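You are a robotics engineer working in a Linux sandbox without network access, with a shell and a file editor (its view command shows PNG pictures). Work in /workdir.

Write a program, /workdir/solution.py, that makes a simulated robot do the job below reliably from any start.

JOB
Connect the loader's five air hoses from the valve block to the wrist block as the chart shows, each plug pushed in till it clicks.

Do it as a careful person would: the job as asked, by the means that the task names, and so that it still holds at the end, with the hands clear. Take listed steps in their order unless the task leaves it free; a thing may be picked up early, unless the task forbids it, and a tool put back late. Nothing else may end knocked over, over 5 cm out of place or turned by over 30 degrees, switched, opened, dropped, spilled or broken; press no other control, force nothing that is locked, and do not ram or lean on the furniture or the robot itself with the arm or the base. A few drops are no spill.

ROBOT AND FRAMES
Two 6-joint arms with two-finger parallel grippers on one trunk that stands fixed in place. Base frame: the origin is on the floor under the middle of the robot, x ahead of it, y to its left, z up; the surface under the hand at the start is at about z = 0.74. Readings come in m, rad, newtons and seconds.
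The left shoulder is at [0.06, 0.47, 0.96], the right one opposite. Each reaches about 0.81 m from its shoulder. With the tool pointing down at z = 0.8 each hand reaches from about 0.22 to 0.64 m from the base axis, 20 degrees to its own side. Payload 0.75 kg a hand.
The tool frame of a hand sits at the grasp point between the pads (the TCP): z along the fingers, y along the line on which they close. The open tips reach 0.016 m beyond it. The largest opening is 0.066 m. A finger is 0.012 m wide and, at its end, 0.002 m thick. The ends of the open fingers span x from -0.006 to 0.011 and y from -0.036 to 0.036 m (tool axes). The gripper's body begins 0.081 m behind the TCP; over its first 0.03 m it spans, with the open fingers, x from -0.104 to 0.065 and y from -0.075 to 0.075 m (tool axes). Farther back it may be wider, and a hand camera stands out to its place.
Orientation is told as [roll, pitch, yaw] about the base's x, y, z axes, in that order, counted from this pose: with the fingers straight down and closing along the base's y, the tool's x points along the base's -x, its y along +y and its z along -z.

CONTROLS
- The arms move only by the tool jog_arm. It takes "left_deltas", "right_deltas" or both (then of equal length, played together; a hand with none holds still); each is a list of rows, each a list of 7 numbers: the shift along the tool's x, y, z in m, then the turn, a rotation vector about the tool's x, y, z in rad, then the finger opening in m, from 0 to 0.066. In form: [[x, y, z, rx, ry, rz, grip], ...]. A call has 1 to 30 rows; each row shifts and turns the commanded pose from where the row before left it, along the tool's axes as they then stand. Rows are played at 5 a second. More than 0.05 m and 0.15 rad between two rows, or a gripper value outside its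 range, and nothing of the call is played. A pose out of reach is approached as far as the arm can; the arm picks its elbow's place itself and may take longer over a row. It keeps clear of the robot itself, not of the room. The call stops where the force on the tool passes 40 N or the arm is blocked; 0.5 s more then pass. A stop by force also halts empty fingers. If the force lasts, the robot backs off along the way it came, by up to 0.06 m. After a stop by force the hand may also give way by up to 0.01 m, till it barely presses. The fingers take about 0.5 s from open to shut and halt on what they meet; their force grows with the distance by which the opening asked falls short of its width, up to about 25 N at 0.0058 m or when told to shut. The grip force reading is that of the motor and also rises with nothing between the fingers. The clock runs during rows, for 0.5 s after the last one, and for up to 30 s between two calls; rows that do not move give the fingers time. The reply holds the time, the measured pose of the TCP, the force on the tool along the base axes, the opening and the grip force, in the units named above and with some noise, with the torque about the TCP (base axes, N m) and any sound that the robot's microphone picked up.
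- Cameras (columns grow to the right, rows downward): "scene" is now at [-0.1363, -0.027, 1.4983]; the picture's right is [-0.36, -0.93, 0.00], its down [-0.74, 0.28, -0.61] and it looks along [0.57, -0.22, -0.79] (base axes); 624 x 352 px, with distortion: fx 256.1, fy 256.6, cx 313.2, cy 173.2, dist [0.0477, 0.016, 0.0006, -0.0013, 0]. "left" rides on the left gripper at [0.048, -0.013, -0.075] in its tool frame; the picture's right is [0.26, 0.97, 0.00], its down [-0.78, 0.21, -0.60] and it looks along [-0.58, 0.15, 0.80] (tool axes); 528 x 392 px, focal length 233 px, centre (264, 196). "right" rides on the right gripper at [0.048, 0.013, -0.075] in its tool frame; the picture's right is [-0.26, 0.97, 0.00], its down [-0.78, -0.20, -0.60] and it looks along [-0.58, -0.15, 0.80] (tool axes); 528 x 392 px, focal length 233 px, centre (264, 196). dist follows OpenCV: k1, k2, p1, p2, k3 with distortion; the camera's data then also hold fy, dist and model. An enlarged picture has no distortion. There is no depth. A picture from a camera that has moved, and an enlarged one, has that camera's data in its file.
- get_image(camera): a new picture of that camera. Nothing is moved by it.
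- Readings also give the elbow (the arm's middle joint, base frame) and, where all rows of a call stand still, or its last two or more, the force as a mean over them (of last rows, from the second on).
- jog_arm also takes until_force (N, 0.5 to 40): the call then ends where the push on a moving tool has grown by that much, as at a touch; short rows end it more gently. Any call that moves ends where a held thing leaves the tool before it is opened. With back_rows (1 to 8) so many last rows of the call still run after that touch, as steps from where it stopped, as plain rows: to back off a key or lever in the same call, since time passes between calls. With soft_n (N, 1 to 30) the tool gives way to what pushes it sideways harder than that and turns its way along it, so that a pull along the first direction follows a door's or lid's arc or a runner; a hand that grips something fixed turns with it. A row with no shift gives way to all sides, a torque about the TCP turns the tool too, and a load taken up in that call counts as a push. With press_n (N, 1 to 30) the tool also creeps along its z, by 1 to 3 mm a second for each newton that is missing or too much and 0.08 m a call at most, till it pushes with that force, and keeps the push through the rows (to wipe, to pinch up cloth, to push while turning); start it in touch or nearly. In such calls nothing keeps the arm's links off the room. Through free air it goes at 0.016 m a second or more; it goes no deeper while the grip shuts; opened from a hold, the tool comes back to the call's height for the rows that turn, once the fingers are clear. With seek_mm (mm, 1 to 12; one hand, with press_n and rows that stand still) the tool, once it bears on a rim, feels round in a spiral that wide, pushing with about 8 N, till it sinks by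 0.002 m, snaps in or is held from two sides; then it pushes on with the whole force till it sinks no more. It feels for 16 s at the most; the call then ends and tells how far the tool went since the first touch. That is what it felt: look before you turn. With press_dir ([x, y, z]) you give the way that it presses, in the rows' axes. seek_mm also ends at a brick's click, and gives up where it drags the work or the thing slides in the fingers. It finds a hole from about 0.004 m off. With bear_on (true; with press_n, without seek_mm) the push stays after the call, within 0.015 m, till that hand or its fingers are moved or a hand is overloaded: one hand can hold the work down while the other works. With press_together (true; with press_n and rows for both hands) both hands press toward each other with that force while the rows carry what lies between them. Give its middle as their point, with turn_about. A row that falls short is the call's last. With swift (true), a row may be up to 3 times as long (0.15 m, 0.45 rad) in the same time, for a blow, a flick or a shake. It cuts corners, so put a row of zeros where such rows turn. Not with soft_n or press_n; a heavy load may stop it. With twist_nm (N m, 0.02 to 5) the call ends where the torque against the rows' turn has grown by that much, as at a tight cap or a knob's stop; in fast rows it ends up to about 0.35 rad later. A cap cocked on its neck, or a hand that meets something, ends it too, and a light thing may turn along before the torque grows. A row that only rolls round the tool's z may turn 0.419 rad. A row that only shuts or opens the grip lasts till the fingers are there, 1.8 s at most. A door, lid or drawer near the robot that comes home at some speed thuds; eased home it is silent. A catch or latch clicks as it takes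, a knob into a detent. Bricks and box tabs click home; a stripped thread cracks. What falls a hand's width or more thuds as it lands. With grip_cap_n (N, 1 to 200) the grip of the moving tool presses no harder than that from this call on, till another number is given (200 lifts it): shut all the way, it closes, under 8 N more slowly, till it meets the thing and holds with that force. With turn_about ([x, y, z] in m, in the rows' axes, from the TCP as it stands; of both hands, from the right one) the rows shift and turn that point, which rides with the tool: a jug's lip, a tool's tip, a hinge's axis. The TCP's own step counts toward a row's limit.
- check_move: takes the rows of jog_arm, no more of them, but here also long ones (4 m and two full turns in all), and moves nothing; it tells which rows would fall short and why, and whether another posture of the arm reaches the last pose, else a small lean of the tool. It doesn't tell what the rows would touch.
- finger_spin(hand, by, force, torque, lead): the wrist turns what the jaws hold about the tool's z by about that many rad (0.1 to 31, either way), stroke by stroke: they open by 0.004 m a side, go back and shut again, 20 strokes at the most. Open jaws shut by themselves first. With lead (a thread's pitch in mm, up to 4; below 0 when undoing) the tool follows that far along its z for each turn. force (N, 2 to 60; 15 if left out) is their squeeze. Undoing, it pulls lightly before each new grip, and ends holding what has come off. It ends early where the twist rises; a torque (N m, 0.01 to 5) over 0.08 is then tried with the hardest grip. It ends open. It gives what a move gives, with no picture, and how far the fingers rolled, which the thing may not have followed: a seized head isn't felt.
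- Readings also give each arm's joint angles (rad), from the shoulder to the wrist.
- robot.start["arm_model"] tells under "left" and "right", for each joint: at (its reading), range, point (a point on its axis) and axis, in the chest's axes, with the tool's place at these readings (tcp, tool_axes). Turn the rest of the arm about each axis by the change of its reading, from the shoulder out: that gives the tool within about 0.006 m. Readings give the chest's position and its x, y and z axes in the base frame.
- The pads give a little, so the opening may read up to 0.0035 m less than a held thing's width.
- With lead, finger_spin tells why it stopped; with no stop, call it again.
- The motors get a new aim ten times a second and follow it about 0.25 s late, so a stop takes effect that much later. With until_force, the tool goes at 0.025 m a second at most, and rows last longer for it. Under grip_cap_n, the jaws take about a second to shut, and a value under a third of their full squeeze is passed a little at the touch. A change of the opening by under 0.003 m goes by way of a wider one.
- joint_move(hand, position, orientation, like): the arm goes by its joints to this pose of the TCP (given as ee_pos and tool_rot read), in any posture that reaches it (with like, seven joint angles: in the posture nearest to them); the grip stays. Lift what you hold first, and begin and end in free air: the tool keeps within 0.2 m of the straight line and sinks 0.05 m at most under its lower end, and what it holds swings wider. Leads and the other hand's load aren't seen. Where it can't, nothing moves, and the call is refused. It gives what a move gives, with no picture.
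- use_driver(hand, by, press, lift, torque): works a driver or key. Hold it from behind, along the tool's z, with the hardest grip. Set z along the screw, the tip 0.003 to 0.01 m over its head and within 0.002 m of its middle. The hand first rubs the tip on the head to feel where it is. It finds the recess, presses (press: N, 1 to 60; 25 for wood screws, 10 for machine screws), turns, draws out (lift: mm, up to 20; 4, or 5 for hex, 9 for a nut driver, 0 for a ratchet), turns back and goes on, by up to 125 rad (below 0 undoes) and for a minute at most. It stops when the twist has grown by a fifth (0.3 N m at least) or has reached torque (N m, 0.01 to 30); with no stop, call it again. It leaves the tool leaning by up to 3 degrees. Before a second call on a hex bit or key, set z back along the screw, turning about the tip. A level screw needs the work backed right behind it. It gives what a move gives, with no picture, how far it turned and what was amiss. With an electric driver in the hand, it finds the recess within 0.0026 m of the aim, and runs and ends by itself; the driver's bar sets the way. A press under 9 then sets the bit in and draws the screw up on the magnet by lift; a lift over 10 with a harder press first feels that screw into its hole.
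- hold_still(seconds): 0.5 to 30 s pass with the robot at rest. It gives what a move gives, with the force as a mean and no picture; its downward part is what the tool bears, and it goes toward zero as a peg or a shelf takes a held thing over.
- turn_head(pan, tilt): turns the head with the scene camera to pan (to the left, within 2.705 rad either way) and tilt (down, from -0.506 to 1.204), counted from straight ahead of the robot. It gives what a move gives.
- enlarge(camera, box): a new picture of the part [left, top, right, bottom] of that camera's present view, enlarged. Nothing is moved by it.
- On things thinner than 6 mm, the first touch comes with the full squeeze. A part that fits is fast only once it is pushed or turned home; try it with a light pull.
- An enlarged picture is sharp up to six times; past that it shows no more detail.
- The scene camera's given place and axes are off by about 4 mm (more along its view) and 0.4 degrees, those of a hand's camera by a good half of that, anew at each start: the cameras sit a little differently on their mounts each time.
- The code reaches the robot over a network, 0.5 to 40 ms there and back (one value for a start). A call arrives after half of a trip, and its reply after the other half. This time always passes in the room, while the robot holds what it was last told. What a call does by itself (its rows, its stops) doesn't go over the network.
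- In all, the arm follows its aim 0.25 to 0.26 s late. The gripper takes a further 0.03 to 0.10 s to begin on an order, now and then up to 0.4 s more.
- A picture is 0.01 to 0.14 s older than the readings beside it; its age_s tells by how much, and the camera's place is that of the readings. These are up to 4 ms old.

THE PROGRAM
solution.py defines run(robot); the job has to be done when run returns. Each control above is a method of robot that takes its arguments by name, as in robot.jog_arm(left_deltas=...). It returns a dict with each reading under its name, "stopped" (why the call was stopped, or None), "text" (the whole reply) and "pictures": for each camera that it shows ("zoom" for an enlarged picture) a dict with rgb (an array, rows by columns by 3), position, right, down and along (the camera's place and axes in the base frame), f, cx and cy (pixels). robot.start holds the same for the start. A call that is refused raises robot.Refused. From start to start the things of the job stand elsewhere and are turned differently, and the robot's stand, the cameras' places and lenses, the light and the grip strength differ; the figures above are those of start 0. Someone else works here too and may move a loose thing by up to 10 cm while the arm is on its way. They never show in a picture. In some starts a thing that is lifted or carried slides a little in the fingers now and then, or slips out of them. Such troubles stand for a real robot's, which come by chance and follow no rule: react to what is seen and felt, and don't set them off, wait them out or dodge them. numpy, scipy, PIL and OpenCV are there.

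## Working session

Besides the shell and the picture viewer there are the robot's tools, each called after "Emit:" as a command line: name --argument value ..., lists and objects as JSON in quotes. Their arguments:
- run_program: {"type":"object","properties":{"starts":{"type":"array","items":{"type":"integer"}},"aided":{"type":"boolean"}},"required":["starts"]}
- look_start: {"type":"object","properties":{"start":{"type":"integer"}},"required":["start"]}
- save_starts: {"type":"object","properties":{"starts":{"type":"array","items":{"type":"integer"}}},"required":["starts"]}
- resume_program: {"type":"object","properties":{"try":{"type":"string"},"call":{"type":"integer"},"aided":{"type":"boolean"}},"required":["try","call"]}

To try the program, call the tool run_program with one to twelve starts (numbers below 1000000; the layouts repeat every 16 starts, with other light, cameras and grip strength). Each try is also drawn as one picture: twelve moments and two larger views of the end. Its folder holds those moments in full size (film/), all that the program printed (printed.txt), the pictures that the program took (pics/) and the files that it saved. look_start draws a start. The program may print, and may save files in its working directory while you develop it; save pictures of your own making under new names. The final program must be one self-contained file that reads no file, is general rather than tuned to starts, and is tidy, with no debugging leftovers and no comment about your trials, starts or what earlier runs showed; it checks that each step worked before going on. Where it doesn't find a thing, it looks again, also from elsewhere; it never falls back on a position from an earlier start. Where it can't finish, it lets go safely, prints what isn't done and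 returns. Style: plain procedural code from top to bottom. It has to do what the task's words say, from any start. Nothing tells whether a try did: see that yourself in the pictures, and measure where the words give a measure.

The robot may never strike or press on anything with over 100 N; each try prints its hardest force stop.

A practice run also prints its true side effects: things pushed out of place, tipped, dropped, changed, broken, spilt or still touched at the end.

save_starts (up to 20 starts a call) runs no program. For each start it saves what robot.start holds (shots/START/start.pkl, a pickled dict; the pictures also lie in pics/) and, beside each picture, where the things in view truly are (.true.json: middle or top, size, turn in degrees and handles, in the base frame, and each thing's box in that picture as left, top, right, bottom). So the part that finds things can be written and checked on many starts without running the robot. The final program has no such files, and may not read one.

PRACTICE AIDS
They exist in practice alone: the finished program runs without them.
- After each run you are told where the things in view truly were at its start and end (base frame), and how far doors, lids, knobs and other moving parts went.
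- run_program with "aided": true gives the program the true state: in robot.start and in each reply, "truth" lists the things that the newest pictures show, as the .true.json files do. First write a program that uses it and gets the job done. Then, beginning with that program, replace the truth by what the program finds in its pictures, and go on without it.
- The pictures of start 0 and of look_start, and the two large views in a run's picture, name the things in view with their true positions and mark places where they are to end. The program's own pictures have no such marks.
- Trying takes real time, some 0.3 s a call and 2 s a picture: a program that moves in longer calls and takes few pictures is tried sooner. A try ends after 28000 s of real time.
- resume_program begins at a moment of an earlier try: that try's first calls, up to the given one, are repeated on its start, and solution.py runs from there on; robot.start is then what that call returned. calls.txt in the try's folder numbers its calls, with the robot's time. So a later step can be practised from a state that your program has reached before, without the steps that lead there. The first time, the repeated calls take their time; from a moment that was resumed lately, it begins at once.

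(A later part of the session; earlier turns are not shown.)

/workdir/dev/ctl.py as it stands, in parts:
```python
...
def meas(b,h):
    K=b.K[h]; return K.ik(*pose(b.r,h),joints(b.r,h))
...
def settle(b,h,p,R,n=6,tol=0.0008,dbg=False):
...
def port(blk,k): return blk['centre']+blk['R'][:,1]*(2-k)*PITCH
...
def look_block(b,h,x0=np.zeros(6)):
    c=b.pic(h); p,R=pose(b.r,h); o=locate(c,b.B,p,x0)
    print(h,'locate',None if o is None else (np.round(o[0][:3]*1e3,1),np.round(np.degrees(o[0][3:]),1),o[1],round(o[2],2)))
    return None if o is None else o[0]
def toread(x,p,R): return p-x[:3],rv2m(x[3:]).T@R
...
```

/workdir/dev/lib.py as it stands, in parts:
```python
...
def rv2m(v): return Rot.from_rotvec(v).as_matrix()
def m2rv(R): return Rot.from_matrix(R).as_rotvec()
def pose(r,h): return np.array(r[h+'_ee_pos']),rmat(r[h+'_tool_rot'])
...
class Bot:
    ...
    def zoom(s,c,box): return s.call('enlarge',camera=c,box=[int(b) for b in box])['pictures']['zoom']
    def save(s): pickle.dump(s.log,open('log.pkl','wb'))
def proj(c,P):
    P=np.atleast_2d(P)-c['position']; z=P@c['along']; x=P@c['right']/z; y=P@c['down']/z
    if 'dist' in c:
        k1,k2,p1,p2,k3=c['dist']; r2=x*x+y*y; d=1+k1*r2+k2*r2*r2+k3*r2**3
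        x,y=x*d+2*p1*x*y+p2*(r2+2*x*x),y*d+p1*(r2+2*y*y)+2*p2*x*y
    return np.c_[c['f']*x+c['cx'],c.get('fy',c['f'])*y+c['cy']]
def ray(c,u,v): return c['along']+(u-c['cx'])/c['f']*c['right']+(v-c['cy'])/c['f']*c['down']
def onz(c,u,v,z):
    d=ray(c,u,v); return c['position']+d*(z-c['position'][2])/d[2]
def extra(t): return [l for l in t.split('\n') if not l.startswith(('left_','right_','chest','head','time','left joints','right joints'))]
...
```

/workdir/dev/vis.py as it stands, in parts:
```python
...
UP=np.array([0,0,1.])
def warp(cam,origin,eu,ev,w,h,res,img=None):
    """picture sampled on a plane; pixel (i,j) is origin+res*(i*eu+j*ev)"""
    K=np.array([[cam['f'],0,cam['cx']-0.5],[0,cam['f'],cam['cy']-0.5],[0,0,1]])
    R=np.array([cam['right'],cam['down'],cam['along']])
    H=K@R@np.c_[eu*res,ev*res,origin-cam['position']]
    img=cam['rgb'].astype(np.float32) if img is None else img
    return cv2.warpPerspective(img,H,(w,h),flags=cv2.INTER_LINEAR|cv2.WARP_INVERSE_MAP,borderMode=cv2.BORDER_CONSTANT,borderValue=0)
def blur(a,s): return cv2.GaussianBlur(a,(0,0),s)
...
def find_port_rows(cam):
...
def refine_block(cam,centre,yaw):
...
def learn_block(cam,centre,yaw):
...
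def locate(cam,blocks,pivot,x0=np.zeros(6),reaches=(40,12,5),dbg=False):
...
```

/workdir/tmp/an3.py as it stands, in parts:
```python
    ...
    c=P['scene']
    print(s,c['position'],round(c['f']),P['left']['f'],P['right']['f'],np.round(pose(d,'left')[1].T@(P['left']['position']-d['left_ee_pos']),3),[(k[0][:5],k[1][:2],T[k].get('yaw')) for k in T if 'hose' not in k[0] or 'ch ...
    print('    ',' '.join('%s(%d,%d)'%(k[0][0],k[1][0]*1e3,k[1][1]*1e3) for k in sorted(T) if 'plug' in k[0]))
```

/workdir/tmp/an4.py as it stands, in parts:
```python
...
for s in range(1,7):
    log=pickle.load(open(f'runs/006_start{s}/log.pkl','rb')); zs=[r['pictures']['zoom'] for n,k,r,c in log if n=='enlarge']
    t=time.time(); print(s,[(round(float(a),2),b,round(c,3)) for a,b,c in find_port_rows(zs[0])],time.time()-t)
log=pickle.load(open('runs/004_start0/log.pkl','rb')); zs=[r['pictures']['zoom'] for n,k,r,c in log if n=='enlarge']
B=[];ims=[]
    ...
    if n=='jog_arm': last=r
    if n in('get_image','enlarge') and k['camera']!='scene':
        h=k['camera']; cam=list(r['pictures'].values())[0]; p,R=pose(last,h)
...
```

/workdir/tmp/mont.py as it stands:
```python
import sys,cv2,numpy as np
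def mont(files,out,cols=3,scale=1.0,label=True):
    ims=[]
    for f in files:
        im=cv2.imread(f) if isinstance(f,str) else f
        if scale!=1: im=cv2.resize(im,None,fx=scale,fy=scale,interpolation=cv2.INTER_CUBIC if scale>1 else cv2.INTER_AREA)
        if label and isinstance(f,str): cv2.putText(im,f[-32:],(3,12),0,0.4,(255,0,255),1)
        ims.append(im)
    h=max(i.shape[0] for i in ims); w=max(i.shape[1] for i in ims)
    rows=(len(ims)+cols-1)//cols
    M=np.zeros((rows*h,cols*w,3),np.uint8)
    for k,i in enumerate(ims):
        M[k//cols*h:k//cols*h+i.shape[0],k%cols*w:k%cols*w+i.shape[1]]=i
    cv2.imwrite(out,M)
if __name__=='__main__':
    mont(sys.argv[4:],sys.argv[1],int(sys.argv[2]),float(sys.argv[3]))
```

View /workdir/tmp/a.png

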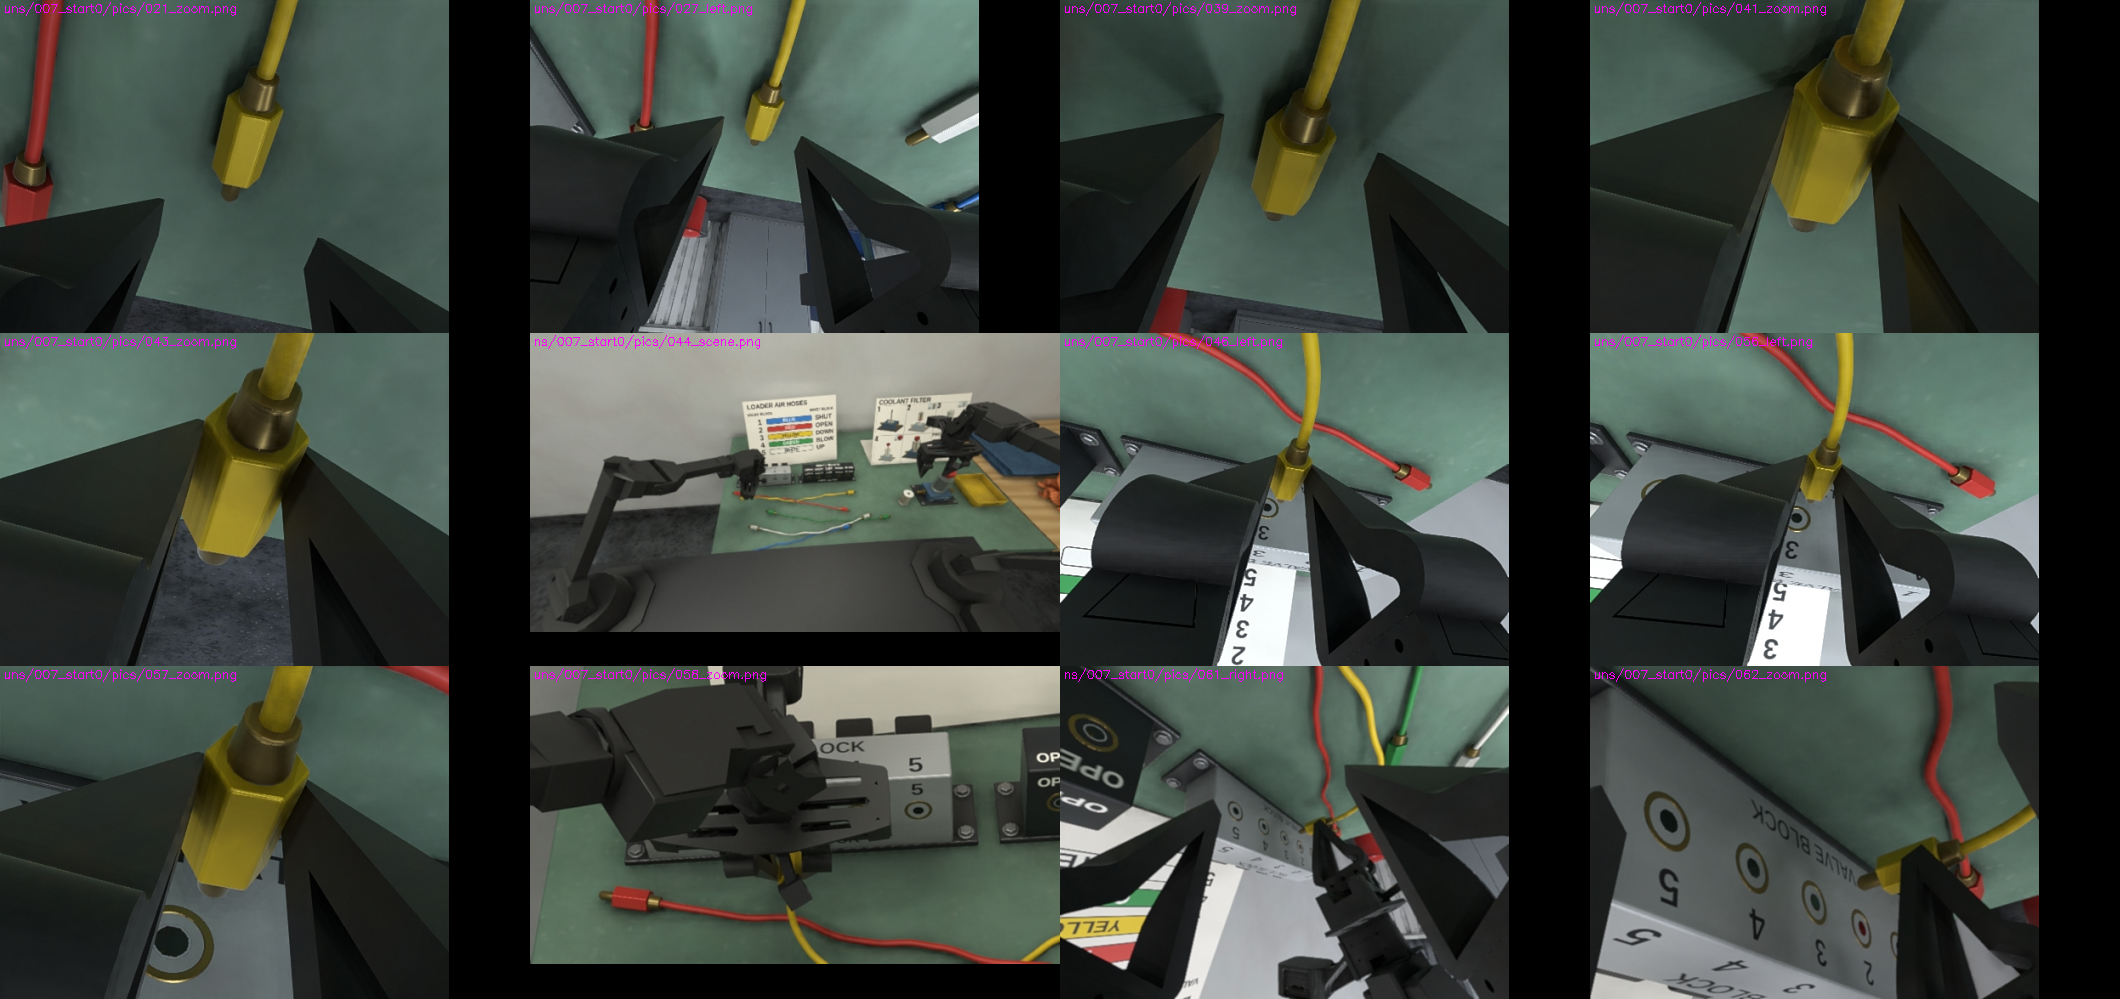

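```bash
cd /workdir; cat > dev/plug.py <<'E'
from vis import *
# plug frame: x along the nose, origin at the middle of the hexagon
HEX_R=0.0088; HEX_L=0.013; NOSE_R=0.0034; NOSE_TIP=0.025; FER_R=(0.006,0.005); FER_END=-0.021; HOSE_R=0.003
def plug_edges(eye):
    """visible edge points of the plug seen from eye (plug frame): points, tangents, kind"""
    ang=np.arange(6)*np.pi/3; V=np.c_[np.zeros(6),np.cos(ang),np.sin(ang)]*HEX_R
    N=np.c_[np.zeros(6),np.cos(ang+np.pi/6),np.sin(ang+np.pi/6)]
    seen=N@eye>HEX_R*0.866; X=np.array([1.,0,0]); P=[];T=[];W=[]
    def line(a,b,n,w):
        for t in (np.arange(n)+1)/(n+1): P.append(a+t*(b-a));T.append(b-a);W.append(w)
    for k in range(6):
        if seen[k] or seen[k-1]: line(V[k]-X*HEX_L,V[k]+X*HEX_L,10,int(seen[k] and seen[k-1]))
        for s in(-1,1):
            cap=s*eye[0]>HEX_L
            if seen[k] or cap: line(V[k]+X*s*HEX_L,V[(k+1)%6]+X*s*HEX_L,5,int(seen[k] and cap))
    side=np.cross(X,eye); side/=np.linalg.norm(side); near=np.cross(side,X)
    for s in(-1,1):
        line(X*HEX_L+s*side*NOSE_R,X*(NOSE_TIP-NOSE_R)+s*side*NOSE_R,5,2)
        line(-X*HEX_L+s*side*FER_R[0],X*FER_END+s*side*FER_R[1],4,2)
    c=X*(NOSE_TIP-NOSE_R); fw=np.cross(eye-c,side); fw*=np.sign(fw[0])/np.linalg.norm(fw)
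    for t in np.linspace(-1.3,1.3,9):
        P.append(c+NOSE_R*(fw*np.cos(t)+side*np.sin(t)));T.append(side*np.cos(t)-fw*np.sin(t));W.append(2)
    for t in np.linspace(-1.3,1.3,9):
        P.append(-X*HEX_L+FER_R[0]*(near*np.cos(t)+side*np.sin(t)));T.append(side*np.cos(t)-near*np.sin(t));W.append(2)
    P=np.array(P);T=np.array(T);W=np.array(W); T/=np.linalg.norm(T,axis=1)[:,None]
    d=eye-P; d/=np.linalg.norm(d,axis=1)[:,None]
    S=P[:,None]+d[:,None]*np.arange(0.001,0.04,0.001)[None,:,None]
    x=S[...,0]; r=np.hypot(S[...,1],S[...,2])
    body=(np.abs(x)<HEX_L)&((S@N.T).max(2)<HEX_R*0.866-0.0001)
    rear=(x<-HEX_L)&(r<np.where(x>FER_END,FER_R[1]-0.0002,HOSE_R+0.0005))
    nose=(x>HEX_L)&(x<NOSE_TIP-0.001)&(r<NOSE_R-0.0006)
    ok=~(body|rear|nose).any(1)
    return P[ok],T[ok],W[ok]
def edge_maps(cam):
    L=blur(np.log(cam['rgb'].astype(np.float32)+20),1.0)
    return cv2.Sobel(L,-1,1,0,scale=1/8),cv2.Sobel(L,-1,0,1,scale=1/8)
def sample(img,U): return cv2.remap(img,(U[...,0]-0.5).astype(np.float32),(U[...,1]-0.5).astype(np.float32),cv2.INTER_LINEAR)
def fit_plug(cam,G,c,R,c0,R0_,sig_p,sig_r,widths=(1.6,1.2,0.8,0.5,0.35,0.25)):
    """sig_p: 3x3 whitening of position error; sig_r: 2 whitening rows for axis error"""
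    for w in widths:
        P,T,W=plug_edges(R.T@(cam['position']-c)); Pw=c+P@R.T
        U=proj(cam,Pw); t=proj(cam,Pw+1e-4*T@R.T)-U; n=np.c_[t[:,1],-t[:,0]]; n/=np.linalg.norm(n,axis=1)[:,None]
        px=cam['f']*0.001/((c-cam['position'])@cam['along']); off=np.linspace(-2.5,2.5,41)*w*px
        S=U[:,None]+n[:,None]*off[None,:,None]
        g=sample(G[0],S)*n[:,0,None,None]+sample(G[1],S)*n[:,1,None,None]
        E=np.linalg.norm(g,axis=2); E=E/(E+0.04)
        top=(E>=np.roll(E,1,1))&(E>=np.roll(E,-1,1)); top[:,[0,-1]]=False
        A=E*top*np.exp(-0.5*(off/(w*px))**2); k=A.argmax(1); i=np.arange(len(k)); wt=A[i,k]; k=np.clip(k,1,39)
        a,b_,d=E[i,k-1],E[i,k],E[i,k+1]
        dist=(off[k]+(off[1]-off[0])*np.clip(0.5*(a-d)/np.minimum(a-2*b_+d,-1e-9),-1,1))/px
        J=np.array([((proj(cam,Pw+D)-U)*n).sum(1) for D in [np.eye(3)[j]*1e-5 for j in range(3)]+[np.cross(np.eye(3)[j]*1e-5,Pw-c) for j in range(3)]]).T/1e-5/px
        ax=R[:,0]; Jp=np.zeros((6,6)); Jp[:3,:3]=sig_p; Jp[3:5,3:]=sig_r@np.cross(np.eye(3),ax).T; Jp[5,3:]=ax/0.5
        rp=np.r_[sig_p@(c0-c),sig_r@(R0_[:,0]-ax),0]
        x=np.zeros(6); s=max(0.3*w,0.12)
        for _ in range(4):
            ww=wt/(1+((dist-J@x)/(2*s))**2)/(2*s)**2
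            x=np.linalg.solve(J.T@(J*ww[:,None])+Jp.T@Jp,J.T@(ww*dist)+Jp.T@rp)
        c=c+x[:3]; R=rv2m(x[3:])@R
    return c,R,float(np.mean(E[i,k]*(wt>0)*np.exp(-0.5*((dist-J@x)/0.2)**2)))
def draw_plug(cam,c,R,im=None,k=2):
    im=cv2.resize(np.ascontiguousarray(cam['rgb'][...,::-1]),None,fx=k,fy=k,interpolation=cv2.INTER_CUBIC) if im is None else im
    P,T,W=plug_edges(R.T@(cam['position']-c))
    for u,w in zip(proj(cam,c+P@R.T),W): cv2.circle(im,(int((u[0]*k-0.5)*16),int((u[1]*k-0.5)*16)),24,[(255,0,255),(255,255,0),(0,0,255)][w],-1,cv2.LINE_AA,4)
    return im
def plugR(a,roll=0):
    a=np.array(a,float); a/=np.linalg.norm(a); y=np.cross(UP,a); y/=np.linalg.norm(y)
    return np.c_[a,y,np.cross(a,y)]@rv2m([roll,0,0])
E
cat > tmp/an5.py <<'E'
import sys,time; sys.path.insert(0,'dev'); sys.path.insert(0,'tmp')
from plug import *
import plug
from mont import mont
np.set_printoptions(precision=4,suppress=True,linewidth=200)
def pics(run):
    log=pickle.load(open(f'runs/{run}/log.pkl','rb')); out=[]
    for i,(n,k,r,cmd) in enumerate(log):
        if 'left_ee_pos' in r: last=r
        if n in('get_image','enlarge'): out.append((i,n,k['camera'],list(r['pictures'].values())[0],last))
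    return out
if __name__=='__main__':
  Z=[p for p in pics('007_start0') if p[1]=='enlarge' and p[2]=='left']
  Z4=[p for p in pics('004_start0') if p[1]=='enlarge' and p[2]=='left']
  ims=[]
  for (i,n,h,cam,r),uv,d in zip(Z+[Z4[2],Z4[0]],[(291,163),(281,195),(271,182),(271,182),(271,182),(372,163),(445,55)],[.125,.09,.09,.09,.09,.155,.155]):
    p,Rt=pose(r,h); v=ray(cam,*uv); c0=cam['position']+v/np.linalg.norm(v)*d
    a=Rt@[-np.cos(0.35),0,np.sin(0.35)]
    if d>0.15:
        c0=onz(cam,*uv,0.752); a=onz(cam,uv[0]+50,uv[1]+(-5 if uv[0]<400 else 8),0.752)-c0
    R=plugR(a); G=edge_maps(cam); t=time.time()
    F=[fit_plug(cam,G,c0,plugR(a,ro),c0,R,np.eye(3)/0.01,R[:,1:].T/0.1) for ro in np.radians([0,15,30,45])]
    c,R,s=max(F,key=lambda f:f[2])
    print(i,np.round([f[2] for f in F],2),'c',c,'tool c',Rt.T@(c-p)*1e3,'axis',Rt.T@R[:,0],'tip',Rt.T@(c+R[:,0]*NOSE_TIP-p)*1e3,round(time.time()-t,2))
    im=draw_plug(cam,c,R); u,v=(proj(cam,c)[0]*2).astype(int); im=cv2.copyMakeBorder(im,300,300,300,300,0)
    ims.append(im[v+20:v+560,u+80:u+520])
  mont(ims,'tmp/a.png',4)
E
python3 tmp/an5.py
```

```text
18 [0.5  0.48 0.41 0.42] c [0.3935 0.1459 0.7448] tool c [16.4509  2.8475 56.708 ] axis [-0.9535  0.0242  0.3004] tip [-7.3864  3.4529 64.2189] 0.18
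33 [0.35 0.34 0.3  0.3 ] c [0.3939 0.142  0.7505] tool c [3.8583 2.075  8.2772] axis [-0.9238  0.0015  0.3828] tip [-19.2379   2.1119  17.8462] 0.18
35 [0.36 0.36 0.39 0.32] c [0.3946 0.1455 0.7503] tool c [0.3442 1.3609 9.9282] axis [-0.9431 -0.0367  0.3305] tip [-23.2332   0.4438  18.1904] 0.18
37 [0.45 0.36 0.36 0.43] c [0.3923 0.1508 0.8143] tool c [-2.7226  2.1394 14.2197] axis [-0.9708 -0.0319  0.238 ] tip [-26.9914   1.3408  20.1686] 0.19
49 [0.35 0.36 0.35 0.42] c [0.466  0.0836 0.7854] tool c [-2.6128  1.7301 13.2253] axis [-0.9699 -0.0485  0.2386] tip [-26.8602   0.5165  19.1911] 0.18
15 [0.59 0.6  0.39 0.62] c [0.4797 0.1978 0.7477] tool c [14.4356 35.4733 95.8705] axis [ 0.4089  0.9004 -0.1485] tip [24.6589 57.9834 92.1586] 0.16
9 [0.53 0.53 0.42 0.53] c [0.3966 0.1462 0.7362] tool c [ 51.3856  64.4643 156.3177] axis [ 0.0723  0.9969 -0.0299] tip [ 53.1921  89.3878 155.5707] 0.17
```

View /workdir/tmp/a.png

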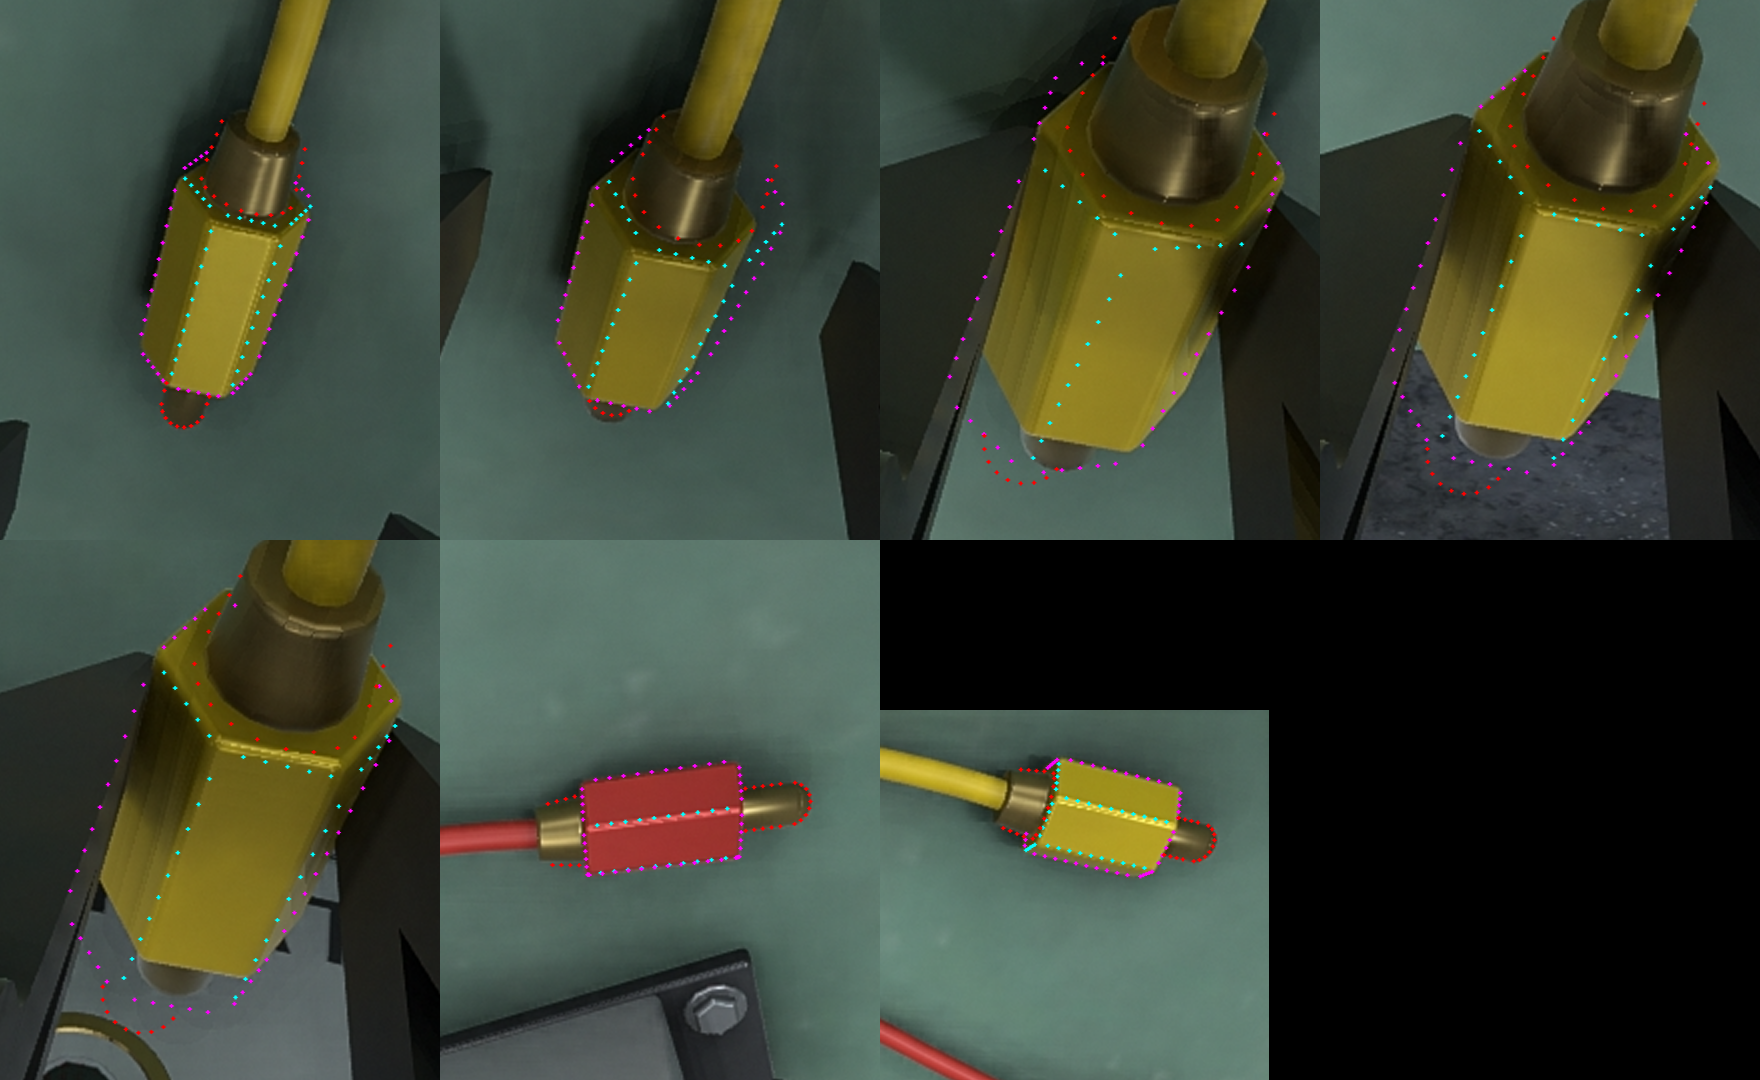

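```bash
cd /workdir; cat > tmp/an6.py <<'E'
import sys; sys.path.insert(0,'tmp')
from an5 import *
Z=[p for p in pics('007_start0') if p[1]=='enlarge' and p[2]=='left']
Z4=[p for p in pics('004_start0') if p[1]=='enlarge' and p[2]=='left']
i,n,h,cam,r=Z[4]; p,Rt=pose(r,h)
u,v=(proj(cam,[0.466,0.0836,0.7854])[0]*2).astype(int); o=np.array([u-220,v-280-540])
U=(np.array([(217,745),(338,768),(400,700),(157,655),(143,960),(250,977),(100,878)])+o)/2
def model(L,Rr):
    return np.array([[s*L,Rr*np.cos(np.radians(t)),Rr*np.sin(np.radians(t))] for s,t in((-1,120),(-1,60),(-1,0),(-1,180),(1,120),(1,60),(1,180))])
c0=np.array([0.466,0.0836,0.7854]); Ra=plugR([1,0,0])
f=lambda x:(proj(cam,c0+x[:3]+model(x[6],0.0088)@(rv2m(x[3:6])@Ra).T)-U).ravel()
s=least_squares(f,np.r_[np.zeros(6),0.013],x_scale=1e-3); x=s.x; print(x,np.round(s.fun,1))
c=c0+x[:3]; R=rv2m(x[3:6])@Ra; print(Rt.T@(c-p)*1e3,Rt.T@R[:,0])
init=[(cam,c,R)]
for z in Z[2:4]:
    p2,R2=pose(z[4],h); init.append((z[3],p2+R2@Rt.T@(c-p),R2@Rt.T@R))
init+=[(Z[0][3],np.array([0.3935,0.1459,0.7448]),None),(Z4[2][3],np.array([0.4797,0.1978,0.7477]),plugR(pose(Z4[2][4],h)[1]@[0.4089,0.9004,-0.1485])),(Z4[0][3],np.array([0.3966,0.1462,0.7362]),plugR(pose(Z4[0][4],h)[1]@[0.0723,0.9969,-0.0299]))]
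init[3]=(init[3][0],init[3][1],plugR(pose(Z[0][4],h)[1]@[-0.9535,0.0242,0.3004]))
Gs=[edge_maps(a[0]) for a in init]
def total(): 
    F=[fit_plug(cam,G,c,R,c,R,np.eye(3)/0.01,R[:,1:].T/0.1,(0.8,0.5,0.35,0.25,0.25)) for (cam,c,R),G in zip(init,Gs)]
    return np.mean([f[2] for f in F]),F
D=dict(HEX_L=0.0128,NOSE_R=0.0033,NOSE_TIP=0.025,F0=0.0054,F1=0.0046,FER_END=-0.021)
def setD():
    for k,v in D.items(): setattr(plug,k,v)
    plug.FER_R=(D['F0'],D['F1'])
for rnd in range(2):
  for k in D:
    S=[]; v0=D[k]; ds=np.array([-6,-4,-2,0,2,4,6])*1e-4/(1+rnd)
    for d in ds: D[k]=v0+d; setD(); S.append(total()[0])
    D[k]=v0+ds[np.argmax(S)]; setD(); print(k,round(D[k],5),np.round(S,3))
    init=[(a[0],f[0],f[1]) for a,f in zip(init,total()[1])]
ims=[]
for cam,c,R in init:
    im=draw_plug(cam,c,R); u,v=(proj(cam,c)[0]*2).astype(int); im=cv2.copyMakeBorder(im,300,300,300,300,0)
    ims.append(im[v+20:v+560,u+80:u+520])
for z,(cam,c,R) in zip([Z[4],Z[2],Z[3],Z[0]],init):
    p,Rt=pose(z[4],h); print(Rt.T@(c-p)*1e3,Rt.T@R[:,0],Rt.T@(c+R[:,0]*D['NOSE_TIP']-p)*1e3)
log=pickle.load(open('runs/004_start0/log.pkl','rb')); zs=[r['pictures']['zoom'] for n,k,r,c in log if n=='enlarge']
B=[learn_block(zs[0],*refine_block(zs[0],np.array([0.518,0.08,0.78]),0)[:2])]
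for z,(cam,c,R) in zip([Z4[2],Z4[0]],init[4:]):
    p=pose(z[4],h)[0]; x=locate(cam,B,p)[0]; print('true',p+x[:3]+rv2m(x[3:])@(c-p),rv2m(x[3:])@R[:,0],np.linalg.norm(c-cam['position']))
mont(ims,'tmp/a.png',3)
E
python3 tmp/an6.py
```

```text
[ 0.0038  0.0015 -0.0063 -0.1042 -0.0012  0.0501  0.013 ] [-1.1  0.   1.4  0.2 -0.8  0.3  0.2 -0.6  0.9  0.  -0.6 -0.2 -0.1  0.2]
[-4.2534  3.5471 20.3608] [-0.9468  0.0319  0.3202]
HEX_L 0.0128 [0.54  0.54  0.553 0.562 0.561 0.548 0.538]
NOSE_R 0.0033 [0.557 0.569 0.582 0.595 0.58  0.567 0.561]
NOSE_TIP 0.0252 [0.578 0.587 0.594 0.595 0.598 0.597 0.596]
F0 0.0058 [0.594 0.602 0.603 0.593 0.604 0.607 0.599]
F1 0.0048 [0.587 0.59  0.595 0.593 0.603 0.599 0.587]
FER_END -0.0204 [0.597 0.601 0.6   0.6   0.604 0.602 0.605]
HEX_L 0.0128 [0.577 0.587 0.596 0.603 0.599 0.602 0.599]
NOSE_R 0.0033 [0.585 0.593 0.599 0.604 0.599 0.593 0.585]
NOSE_TIP 0.0253 [0.6   0.597 0.603 0.604 0.606 0.603 0.601]
F0 0.0058 [0.603 0.602 0.605 0.605 0.6   0.595 0.586]
F1 0.0046 [0.603 0.606 0.605 0.605 0.6   0.598 0.592]
FER_END -0.0206 [0.605 0.608 0.607 0.605 0.604 0.603 0.606]
[-3.1652  3.2642 18.0774] [-0.9442  0.0324  0.3276] [-27.0545   4.0844  26.367 ]
[-3.073   4.1319 18.5394] [-0.9548  0.0297  0.2956] [-27.2304   4.8824  26.0191]
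[-3.2203  3.4787 18.7914] [-0.9458  0.028   0.3235] [-27.1494   4.1875  26.976 ]
[15.1516  3.169  59.8779] [-0.9516  0.0309  0.3057] [-8.9245  3.9498 67.6122]
true [0.4797 0.2041 0.744 ] [0.2327 0.972  0.0328] 0.17977356557667443
true [0.4055 0.1544 0.7412] [-0.0425  0.9985  0.0341] 0.2388783934075358
```

View /workdir/tmp/a.png

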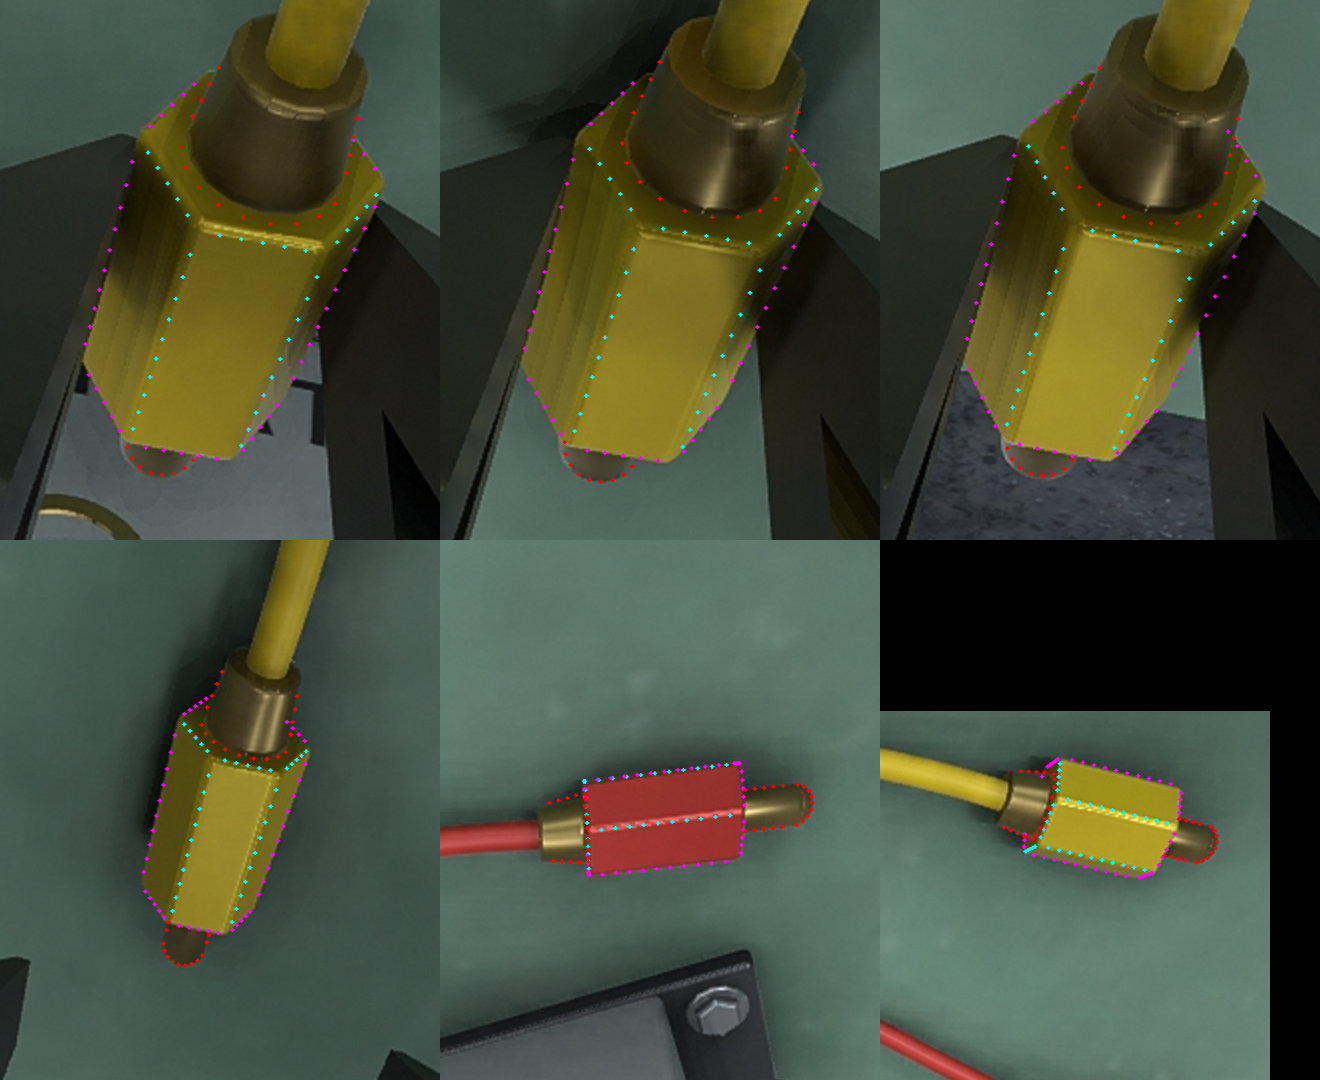

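```bash
cd /workdir; sed -i 's/^HEX_R=.*/HEX_R=0.00853; HEX_L=0.0124; NOSE_R=0.0032; NOSE_TIP=0.0245; FER_R=(0.0054,0.0045); FER_END=-0.0205; HOSE_R=0.003/' dev/plug.py
sed -i 's/^from vis import \*/from plug import */' dev/ctl.py
cat >> dev/ctl.py <<'E'
def resume(robot,run,n):
    log=pickle.load(open(f'/workdir/runs/{run}/log.pkl','rb'))[:n+1]
    b=Bot.__new__(Bot); b.robot=robot; b.log=log; b.cmd=dict(log[n][3]); b.g={'left':0.066,'right':0.066}
    for nm,k,r,c in log:
        if 'left_ee_pos' in r: b.r=r
        for h in b.g:
            if h+'_deltas' in k and nm=='jog_arm': b.g[h]=k[h+'_deltas'][-1][6]
    b.K={h:Kin(log[0][2],h) for h in b.g}
    zs=[r['pictures']['zoom'] for nm,k,r,c in log if nm=='enlarge']
    b.scene=[r['pictures']['scene'] for nm,k,r,c in log if nm=='get_image'][0]
    b.B=[learn_block(z,*refine_block(z,P,yaw)[:2]) for z,(s,P,yaw) in zip(zs[1:],sorted(find_port_rows(zs[0])[:2],key=lambda r:-r[1][1]))]
    return b
def inhand(b,h,ct,at,cam=None):
    cam=cam or b.zoom(h,[176,110,352,240]); p,Rt=pose(b.r,h); G=edge_maps(cam)
    c0=p+Rt@ct; a=Rt@at; R=plugR(a)
    F=[fit_plug(cam,G,c0,plugR(a,ro),c0,R,np.eye(3)/0.01,R[:,1:].T/0.1,(1.2,0.8,0.5,0.35,0.25)) for ro in np.radians([0,15,30,45,-7])]
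    c,R,s=max(F,key=lambda f:f[2])
    return Rt.T@(c-p),Rt.T@R[:,0],s,cam
E
cat > solution.py <<'E'
import sys; sys.path.insert(0,'/workdir/dev')
from ctl import *
def run(robot):
    b=resume(robot,'007_start0',53); B=b.B; h='left'
    try:
        Q=port(B[0],2); ax=B[0]['R'][:,0]
        ct,at=np.array([-0.0016,0.0028,0.0152]),np.array([-0.946,0.03,0.32])
        x=np.r_[np.array([7.8,-0.6,-6.5])*1e-3,np.radians([3.8,-1.1,-1.2])]
        def state(tag):
            nonlocal ct,at,x
            ct,at,s,cam=inhand(b,h,ct,at); x=look_block(b,h,x); p,R=pose(b.r,h); Rt=rv2m(x[3:])@R
            tip=p+x[:3]+Rt@(ct+at*NOSE_TIP)
            print(tag,'score %.2f'%s,ct,at,'tip-port',np.round((tip-Q)*1e3,1),'axis',Rt@at)
            return Rt
        for it in range(2):
            Rt=state('align'); Rn=rv2m(np.cross(Rt@at,ax))@Rt
            P=Q-0.004*ax-Rn@(ct+at*NOSE_TIP); print(settle(b,h,*toread(x,P,Rn),n=5))
        state('ready'); b.zoom('right',[220,130,330,212])
        p0,Ra=pose(b.r,h)
        for i in range(16):
            r=b.by(h,ax*0.003,step=0.001); p,R=pose(r,h); q=meas(b,h)
            print(i,np.round((p-p0)*1e3,1),np.round(np.degrees(m2rv(R@Ra.T)),1),r[h+'_force'],np.round((b.K[h].ik(*b.cmd[h],q)-q)*1e3),r[h+'_opening'],extra(r['text']))
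            if i%3==2 or extra(r['text']): b.zoom('right',[220,130,330,212]); b.zoom(h,[176,110,352,240])
            if extra(r['text']): break
    finally: b.save()
E
```

```text
(no output)
```

Emit:
resume_program --try "runs/007_start0" --call 53 --aided true

```text
start 0: the program crashed; ended at 56 s after 0 calls; force stops 0; side effects: ah yellow hose a is still touched; picture: runs/008_start0/film.png
truly, at the start (base frame, m): green air hose middle [0.325, -0.167, 0.744]; green hose plug middle [0.371, 0.058, 0.748], turned 50.0 degrees; green hose plug middle [0.315, -0.397, 0.748], turned 116.0 degrees; blue air hose middle [0.239, -0.004, 0.744]; blue hose plug middle [0.282, -0.231, 0.748], turned 21.0 degrees; white air hose middle [0.28, -0.101, 0.75]; white hose plug middle [0.307, 0.124, 0.748], turned 165.0 degrees; white hose plug middle [0.323, -0.323, 0.748], turned 21.0 degrees; red air hose middle [0.421, -0.021, 0.745]; red hose plug middle [0.478, 0.203, 0.748], turned 27.0 degrees; red hose plug middle [0.361, -0.243, 0.748], turned 106.0 degrees; yellow air hose middle [0.435, -0.074, 0.743]; yellow hose plug middle [0.403, 0.154, 0.748], turned 53.0 degrees; yellow hose plug middle [0.443, -0.3, 0.748], turned 36.0 degrees; new cartridge middle [0.385, -0.5, 0.77], turned 90.0 degrees
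truly, at the end (base frame, m): green air hose middle [0.325, -0.167, 0.744]; green hose plug middle [0.371, 0.058, 0.748], turned 50.0 degrees; green hose plug middle [0.315, -0.397, 0.748], turned 116.0 degrees; blue air hose middle [0.239, -0.004, 0.744]; blue hose plug middle [0.282, -0.231, 0.748], turned 21.0 degrees; white air hose middle [0.28, -0.101, 0.75]; white hose plug middle [0.307, 0.124, 0.748], turned 165.0 degrees; white hose plug middle [0.323, -0.323, 0.748], turned 21.0 degrees; red air hose middle [0.418, -0.02, 0.745]; red hose plug middle [0.478, 0.203, 0.748], turned 71.0 degrees; red hose plug middle [0.361, -0.244, 0.748], turned -3.0 degrees; yellow air hose middle [0.418, -0.079, 0.752]; yellow hose plug middle [0.471, 0.084, 0.781], turned -95.0 degrees; yellow hose plug middle [0.447, -0.299, 0.748], turned 170.0 degrees; hose chart middle [0.738, -0.055, 0.873], turned -85.0 degrees; new cartridge middle [0.385, -0.5, 0.77], turned 90.0 degrees
Traceback (most recent call last):
  File "solution.py", line 4, in run
    b=resume(robot,'007_start0',53); B=b.B; h='left'
  File "/workdir/dev/ctl.py", line 54, in resume
    b.scene=[r['pictures']['scene'] for nm,k,r,c in log if nm=='get_image'][0]
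             ~~~~~~~~~~~~~^^^^^^^^^
KeyError: 'scene'
```

```bash
cd /workdir; sed -i "s/for nm,k,r,c in log if nm=='get_image'\]\[0\]/for nm,k,r,c in log if nm=='get_image' and k['camera']=='scene'][0]/" dev/ctl.py
```

```text
(no output)
```

Emit:
resume_program --try "runs/007_start0" --call 53 --aided true

```text
start 0: the program ran to its end; ended at 91 s after 43 calls; force stops 0; side effects: ah yellow hose a is still touched; picture: runs/009_start0/film.png
truly, at the start (base frame, m): green air hose middle [0.325, -0.167, 0.744]; green hose plug middle [0.371, 0.058, 0.748], turned 50.0 degrees; green hose plug middle [0.315, -0.397, 0.748], turned 116.0 degrees; blue air hose middle [0.239, -0.004, 0.744]; blue hose plug middle [0.282, -0.231, 0.748], turned 21.0 degrees; white air hose middle [0.28, -0.101, 0.75]; white hose plug middle [0.307, 0.124, 0.748], turned 165.0 degrees; white hose plug middle [0.323, -0.323, 0.748], turned 21.0 degrees; red air hose middle [0.421, -0.021, 0.745]; red hose plug middle [0.478, 0.203, 0.748], turned 27.0 degrees; red hose plug middle [0.361, -0.243, 0.748], turned 106.0 degrees; yellow air hose middle [0.435, -0.074, 0.743]; yellow hose plug middle [0.403, 0.154, 0.748], turned 53.0 degrees; yellow hose plug middle [0.443, -0.3, 0.748], turned 36.0 degrees; new cartridge middle [0.385, -0.5, 0.77], turned 90.0 degrees
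truly, at the end (base frame, m): green air hose middle [0.325, -0.167, 0.744]; green hose plug middle [0.371, 0.058, 0.748], turned 50.0 degrees; green hose plug middle [0.315, -0.397, 0.748], turned 116.0 degrees; blue air hose middle [0.239, -0.004, 0.744]; blue hose plug middle [0.282, -0.231, 0.748], turned 21.0 degrees; white air hose middle [0.28, -0.101, 0.75]; white hose plug middle [0.307, 0.124, 0.748], turned 165.0 degrees; white hose plug middle [0.323, -0.323, 0.748], turned 21.0 degrees; red air hose middle [0.415, -0.019, 0.745]; red hose plug middle [0.478, 0.203, 0.748], turned 50.0 degrees; red hose plug middle [0.36, -0.243, 0.748], turned -94.0 degrees; yellow air hose middle [0.413, -0.088, 0.756]; yellow hose plug middle [0.492, 0.054, 0.782], turned -100.0 degrees; yellow hose plug middle [0.443, -0.305, 0.748], turned -172.0 degrees; hose chart middle [0.738, -0.055, 0.873], turned -85.0 degrees
left locate (array([ 7.6, -0.6, -6.7]), array([ 3.4, -1.3, -1.3]), 5, 0.11)
align score 0.63 [-0.0008  0.0023  0.0158] [-0.9458  0.0243  0.3237] tip-port [-21.8   3.5  -3.8] axis [0.9996 0.0214 0.0201]
[-0.0006  0.0003 -0.0019]
left locate (array([ 6.5, -0.2, -5.6]), array([ 3.5, -0.7, -1.4]), 8, 0.07)
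align score 0.59 [-0.0018  0.0032  0.0167] [-0.9602  0.0122  0.279 ] tip-port [-3.4  0.6  3.2] axis [ 0.9992 -0.0168  0.0358]
[-0.0016  0.0019 -0.0004]
left locate (array([ 6.4, -0.2, -6. ]), array([ 3.4, -0.7, -1.6]), 9, 0.13)
ready score 0.66 [-0.0016  0.0037  0.0164] [-0.9596  0.0086  0.2814] tip-port [-2.6 -1.8  0.3] axis [ 0.9999 -0.0142  0.0029]
0 [-0.4  0.4  0.1] [0.1 0.  0. ] [-1.2, 2.1, -3.2] [  1. -16.  -1.  -3.  -2.   1.] 0.0159 []
1 [ 1.1 -0.8  3. ] [-0.1 -0.1 -0. ] [-4.1, 4.0, -1.5] [-2. -8. -6. -4. -1. -1.] 0.0159 []
2 [ 1.3 -2.2  5.8] [-0.2  0.1 -0.1] [-9.0, 8.0, -0.9] [ -6.  -0. -11.  -8.  -6.  -2.] 0.0159 []
3 [ 1.6 -3.7  7.2] [-0.2  0.3 -0.2] [-13.4, 9.8, 1.7] [-11.   4. -12. -10. -11.  -4.] 0.0159 []
4 [ 1.6 -6.   6.6] [-0.2  0.5 -0.3] [-14.9, 11.0, 2.4] [-16.   4. -14. -13. -12.  -4.] 0.0159 []
5 [ 1.9 -7.5  6.1] [-0.1  0.8 -0.6] [-16.2, 10.9, 3.1] [-21.   3. -14. -17. -16.  -2.] 0.0159 []
6 [ 1.9 -8.6  4.7] [-0.   1.  -0.8] [-18.2, 11.0, 2.2] [-25.   4. -20. -18. -15.  -3.] 0.0159 []
7 [  2.8 -10.    3.7] [ 0.1  1.2 -0.9] [-16.8, 11.1, 1.2] [-29.   3. -20. -19. -17.  -4.] 0.0143 []
8 [  3.2 -11.2   2.5] [ 0.1  1.5 -1.1] [-20.7, 12.4, 3.9] [-32.   3. -23. -22. -17.  -4.] 0.0141 []
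9 [  3.3 -13.1   1.5] [ 0.2  1.8 -1.3] [-22.5, 13.1, 2.7] [-37.   1. -22. -26. -22.  -4.] 0.0141 []
10 [  4.2 -14.9   0.2] [ 0.3  2.  -1.5] [-23.7, 14.2, 3.5] [-41.  -1. -21. -27. -23.  -2.] 0.0141 []
11 [  5.5 -16.5  -0.1] [ 0.5  2.1 -1.8] [-24.0, 14.5, 1.5] [-45.  -4. -17. -26. -29.  -2.] 0.0142 []
12 [  6.6 -18.2   0.1] [ 0.4  2.1 -2. ] [-23.9, 13.6, 1.7] [-49.  -1. -22. -27. -26.  -3.] 0.0142 []
13 [  7.4 -19.9  -0.2] [ 0.5  2.3 -2. ] [-25.9, 15.7, 4.7] [-53.  -2. -20. -27. -31.  -5.] 0.0142 []
14 [  9.  -21.9  -0.6] [ 0.4  2.4 -2.3] [-26.3, 14.6, 3.6] [-56.  -3. -19. -30. -31.  -3.] 0.0142 []
15 [ 10.9 -24.   -0.1] [ 0.5  2.5 -2.6] [-27.1, 16.7, 3.5] [-60.  -7. -10. -31. -39.  -1.] 0.0143 []
```

```bash
cd /workdir; python3 tmp/mont.py tmp/a.png 4 0.85 $(ls runs/009_start0/pics/*zoom.png | tail -12)
```

```text
(no output)
```

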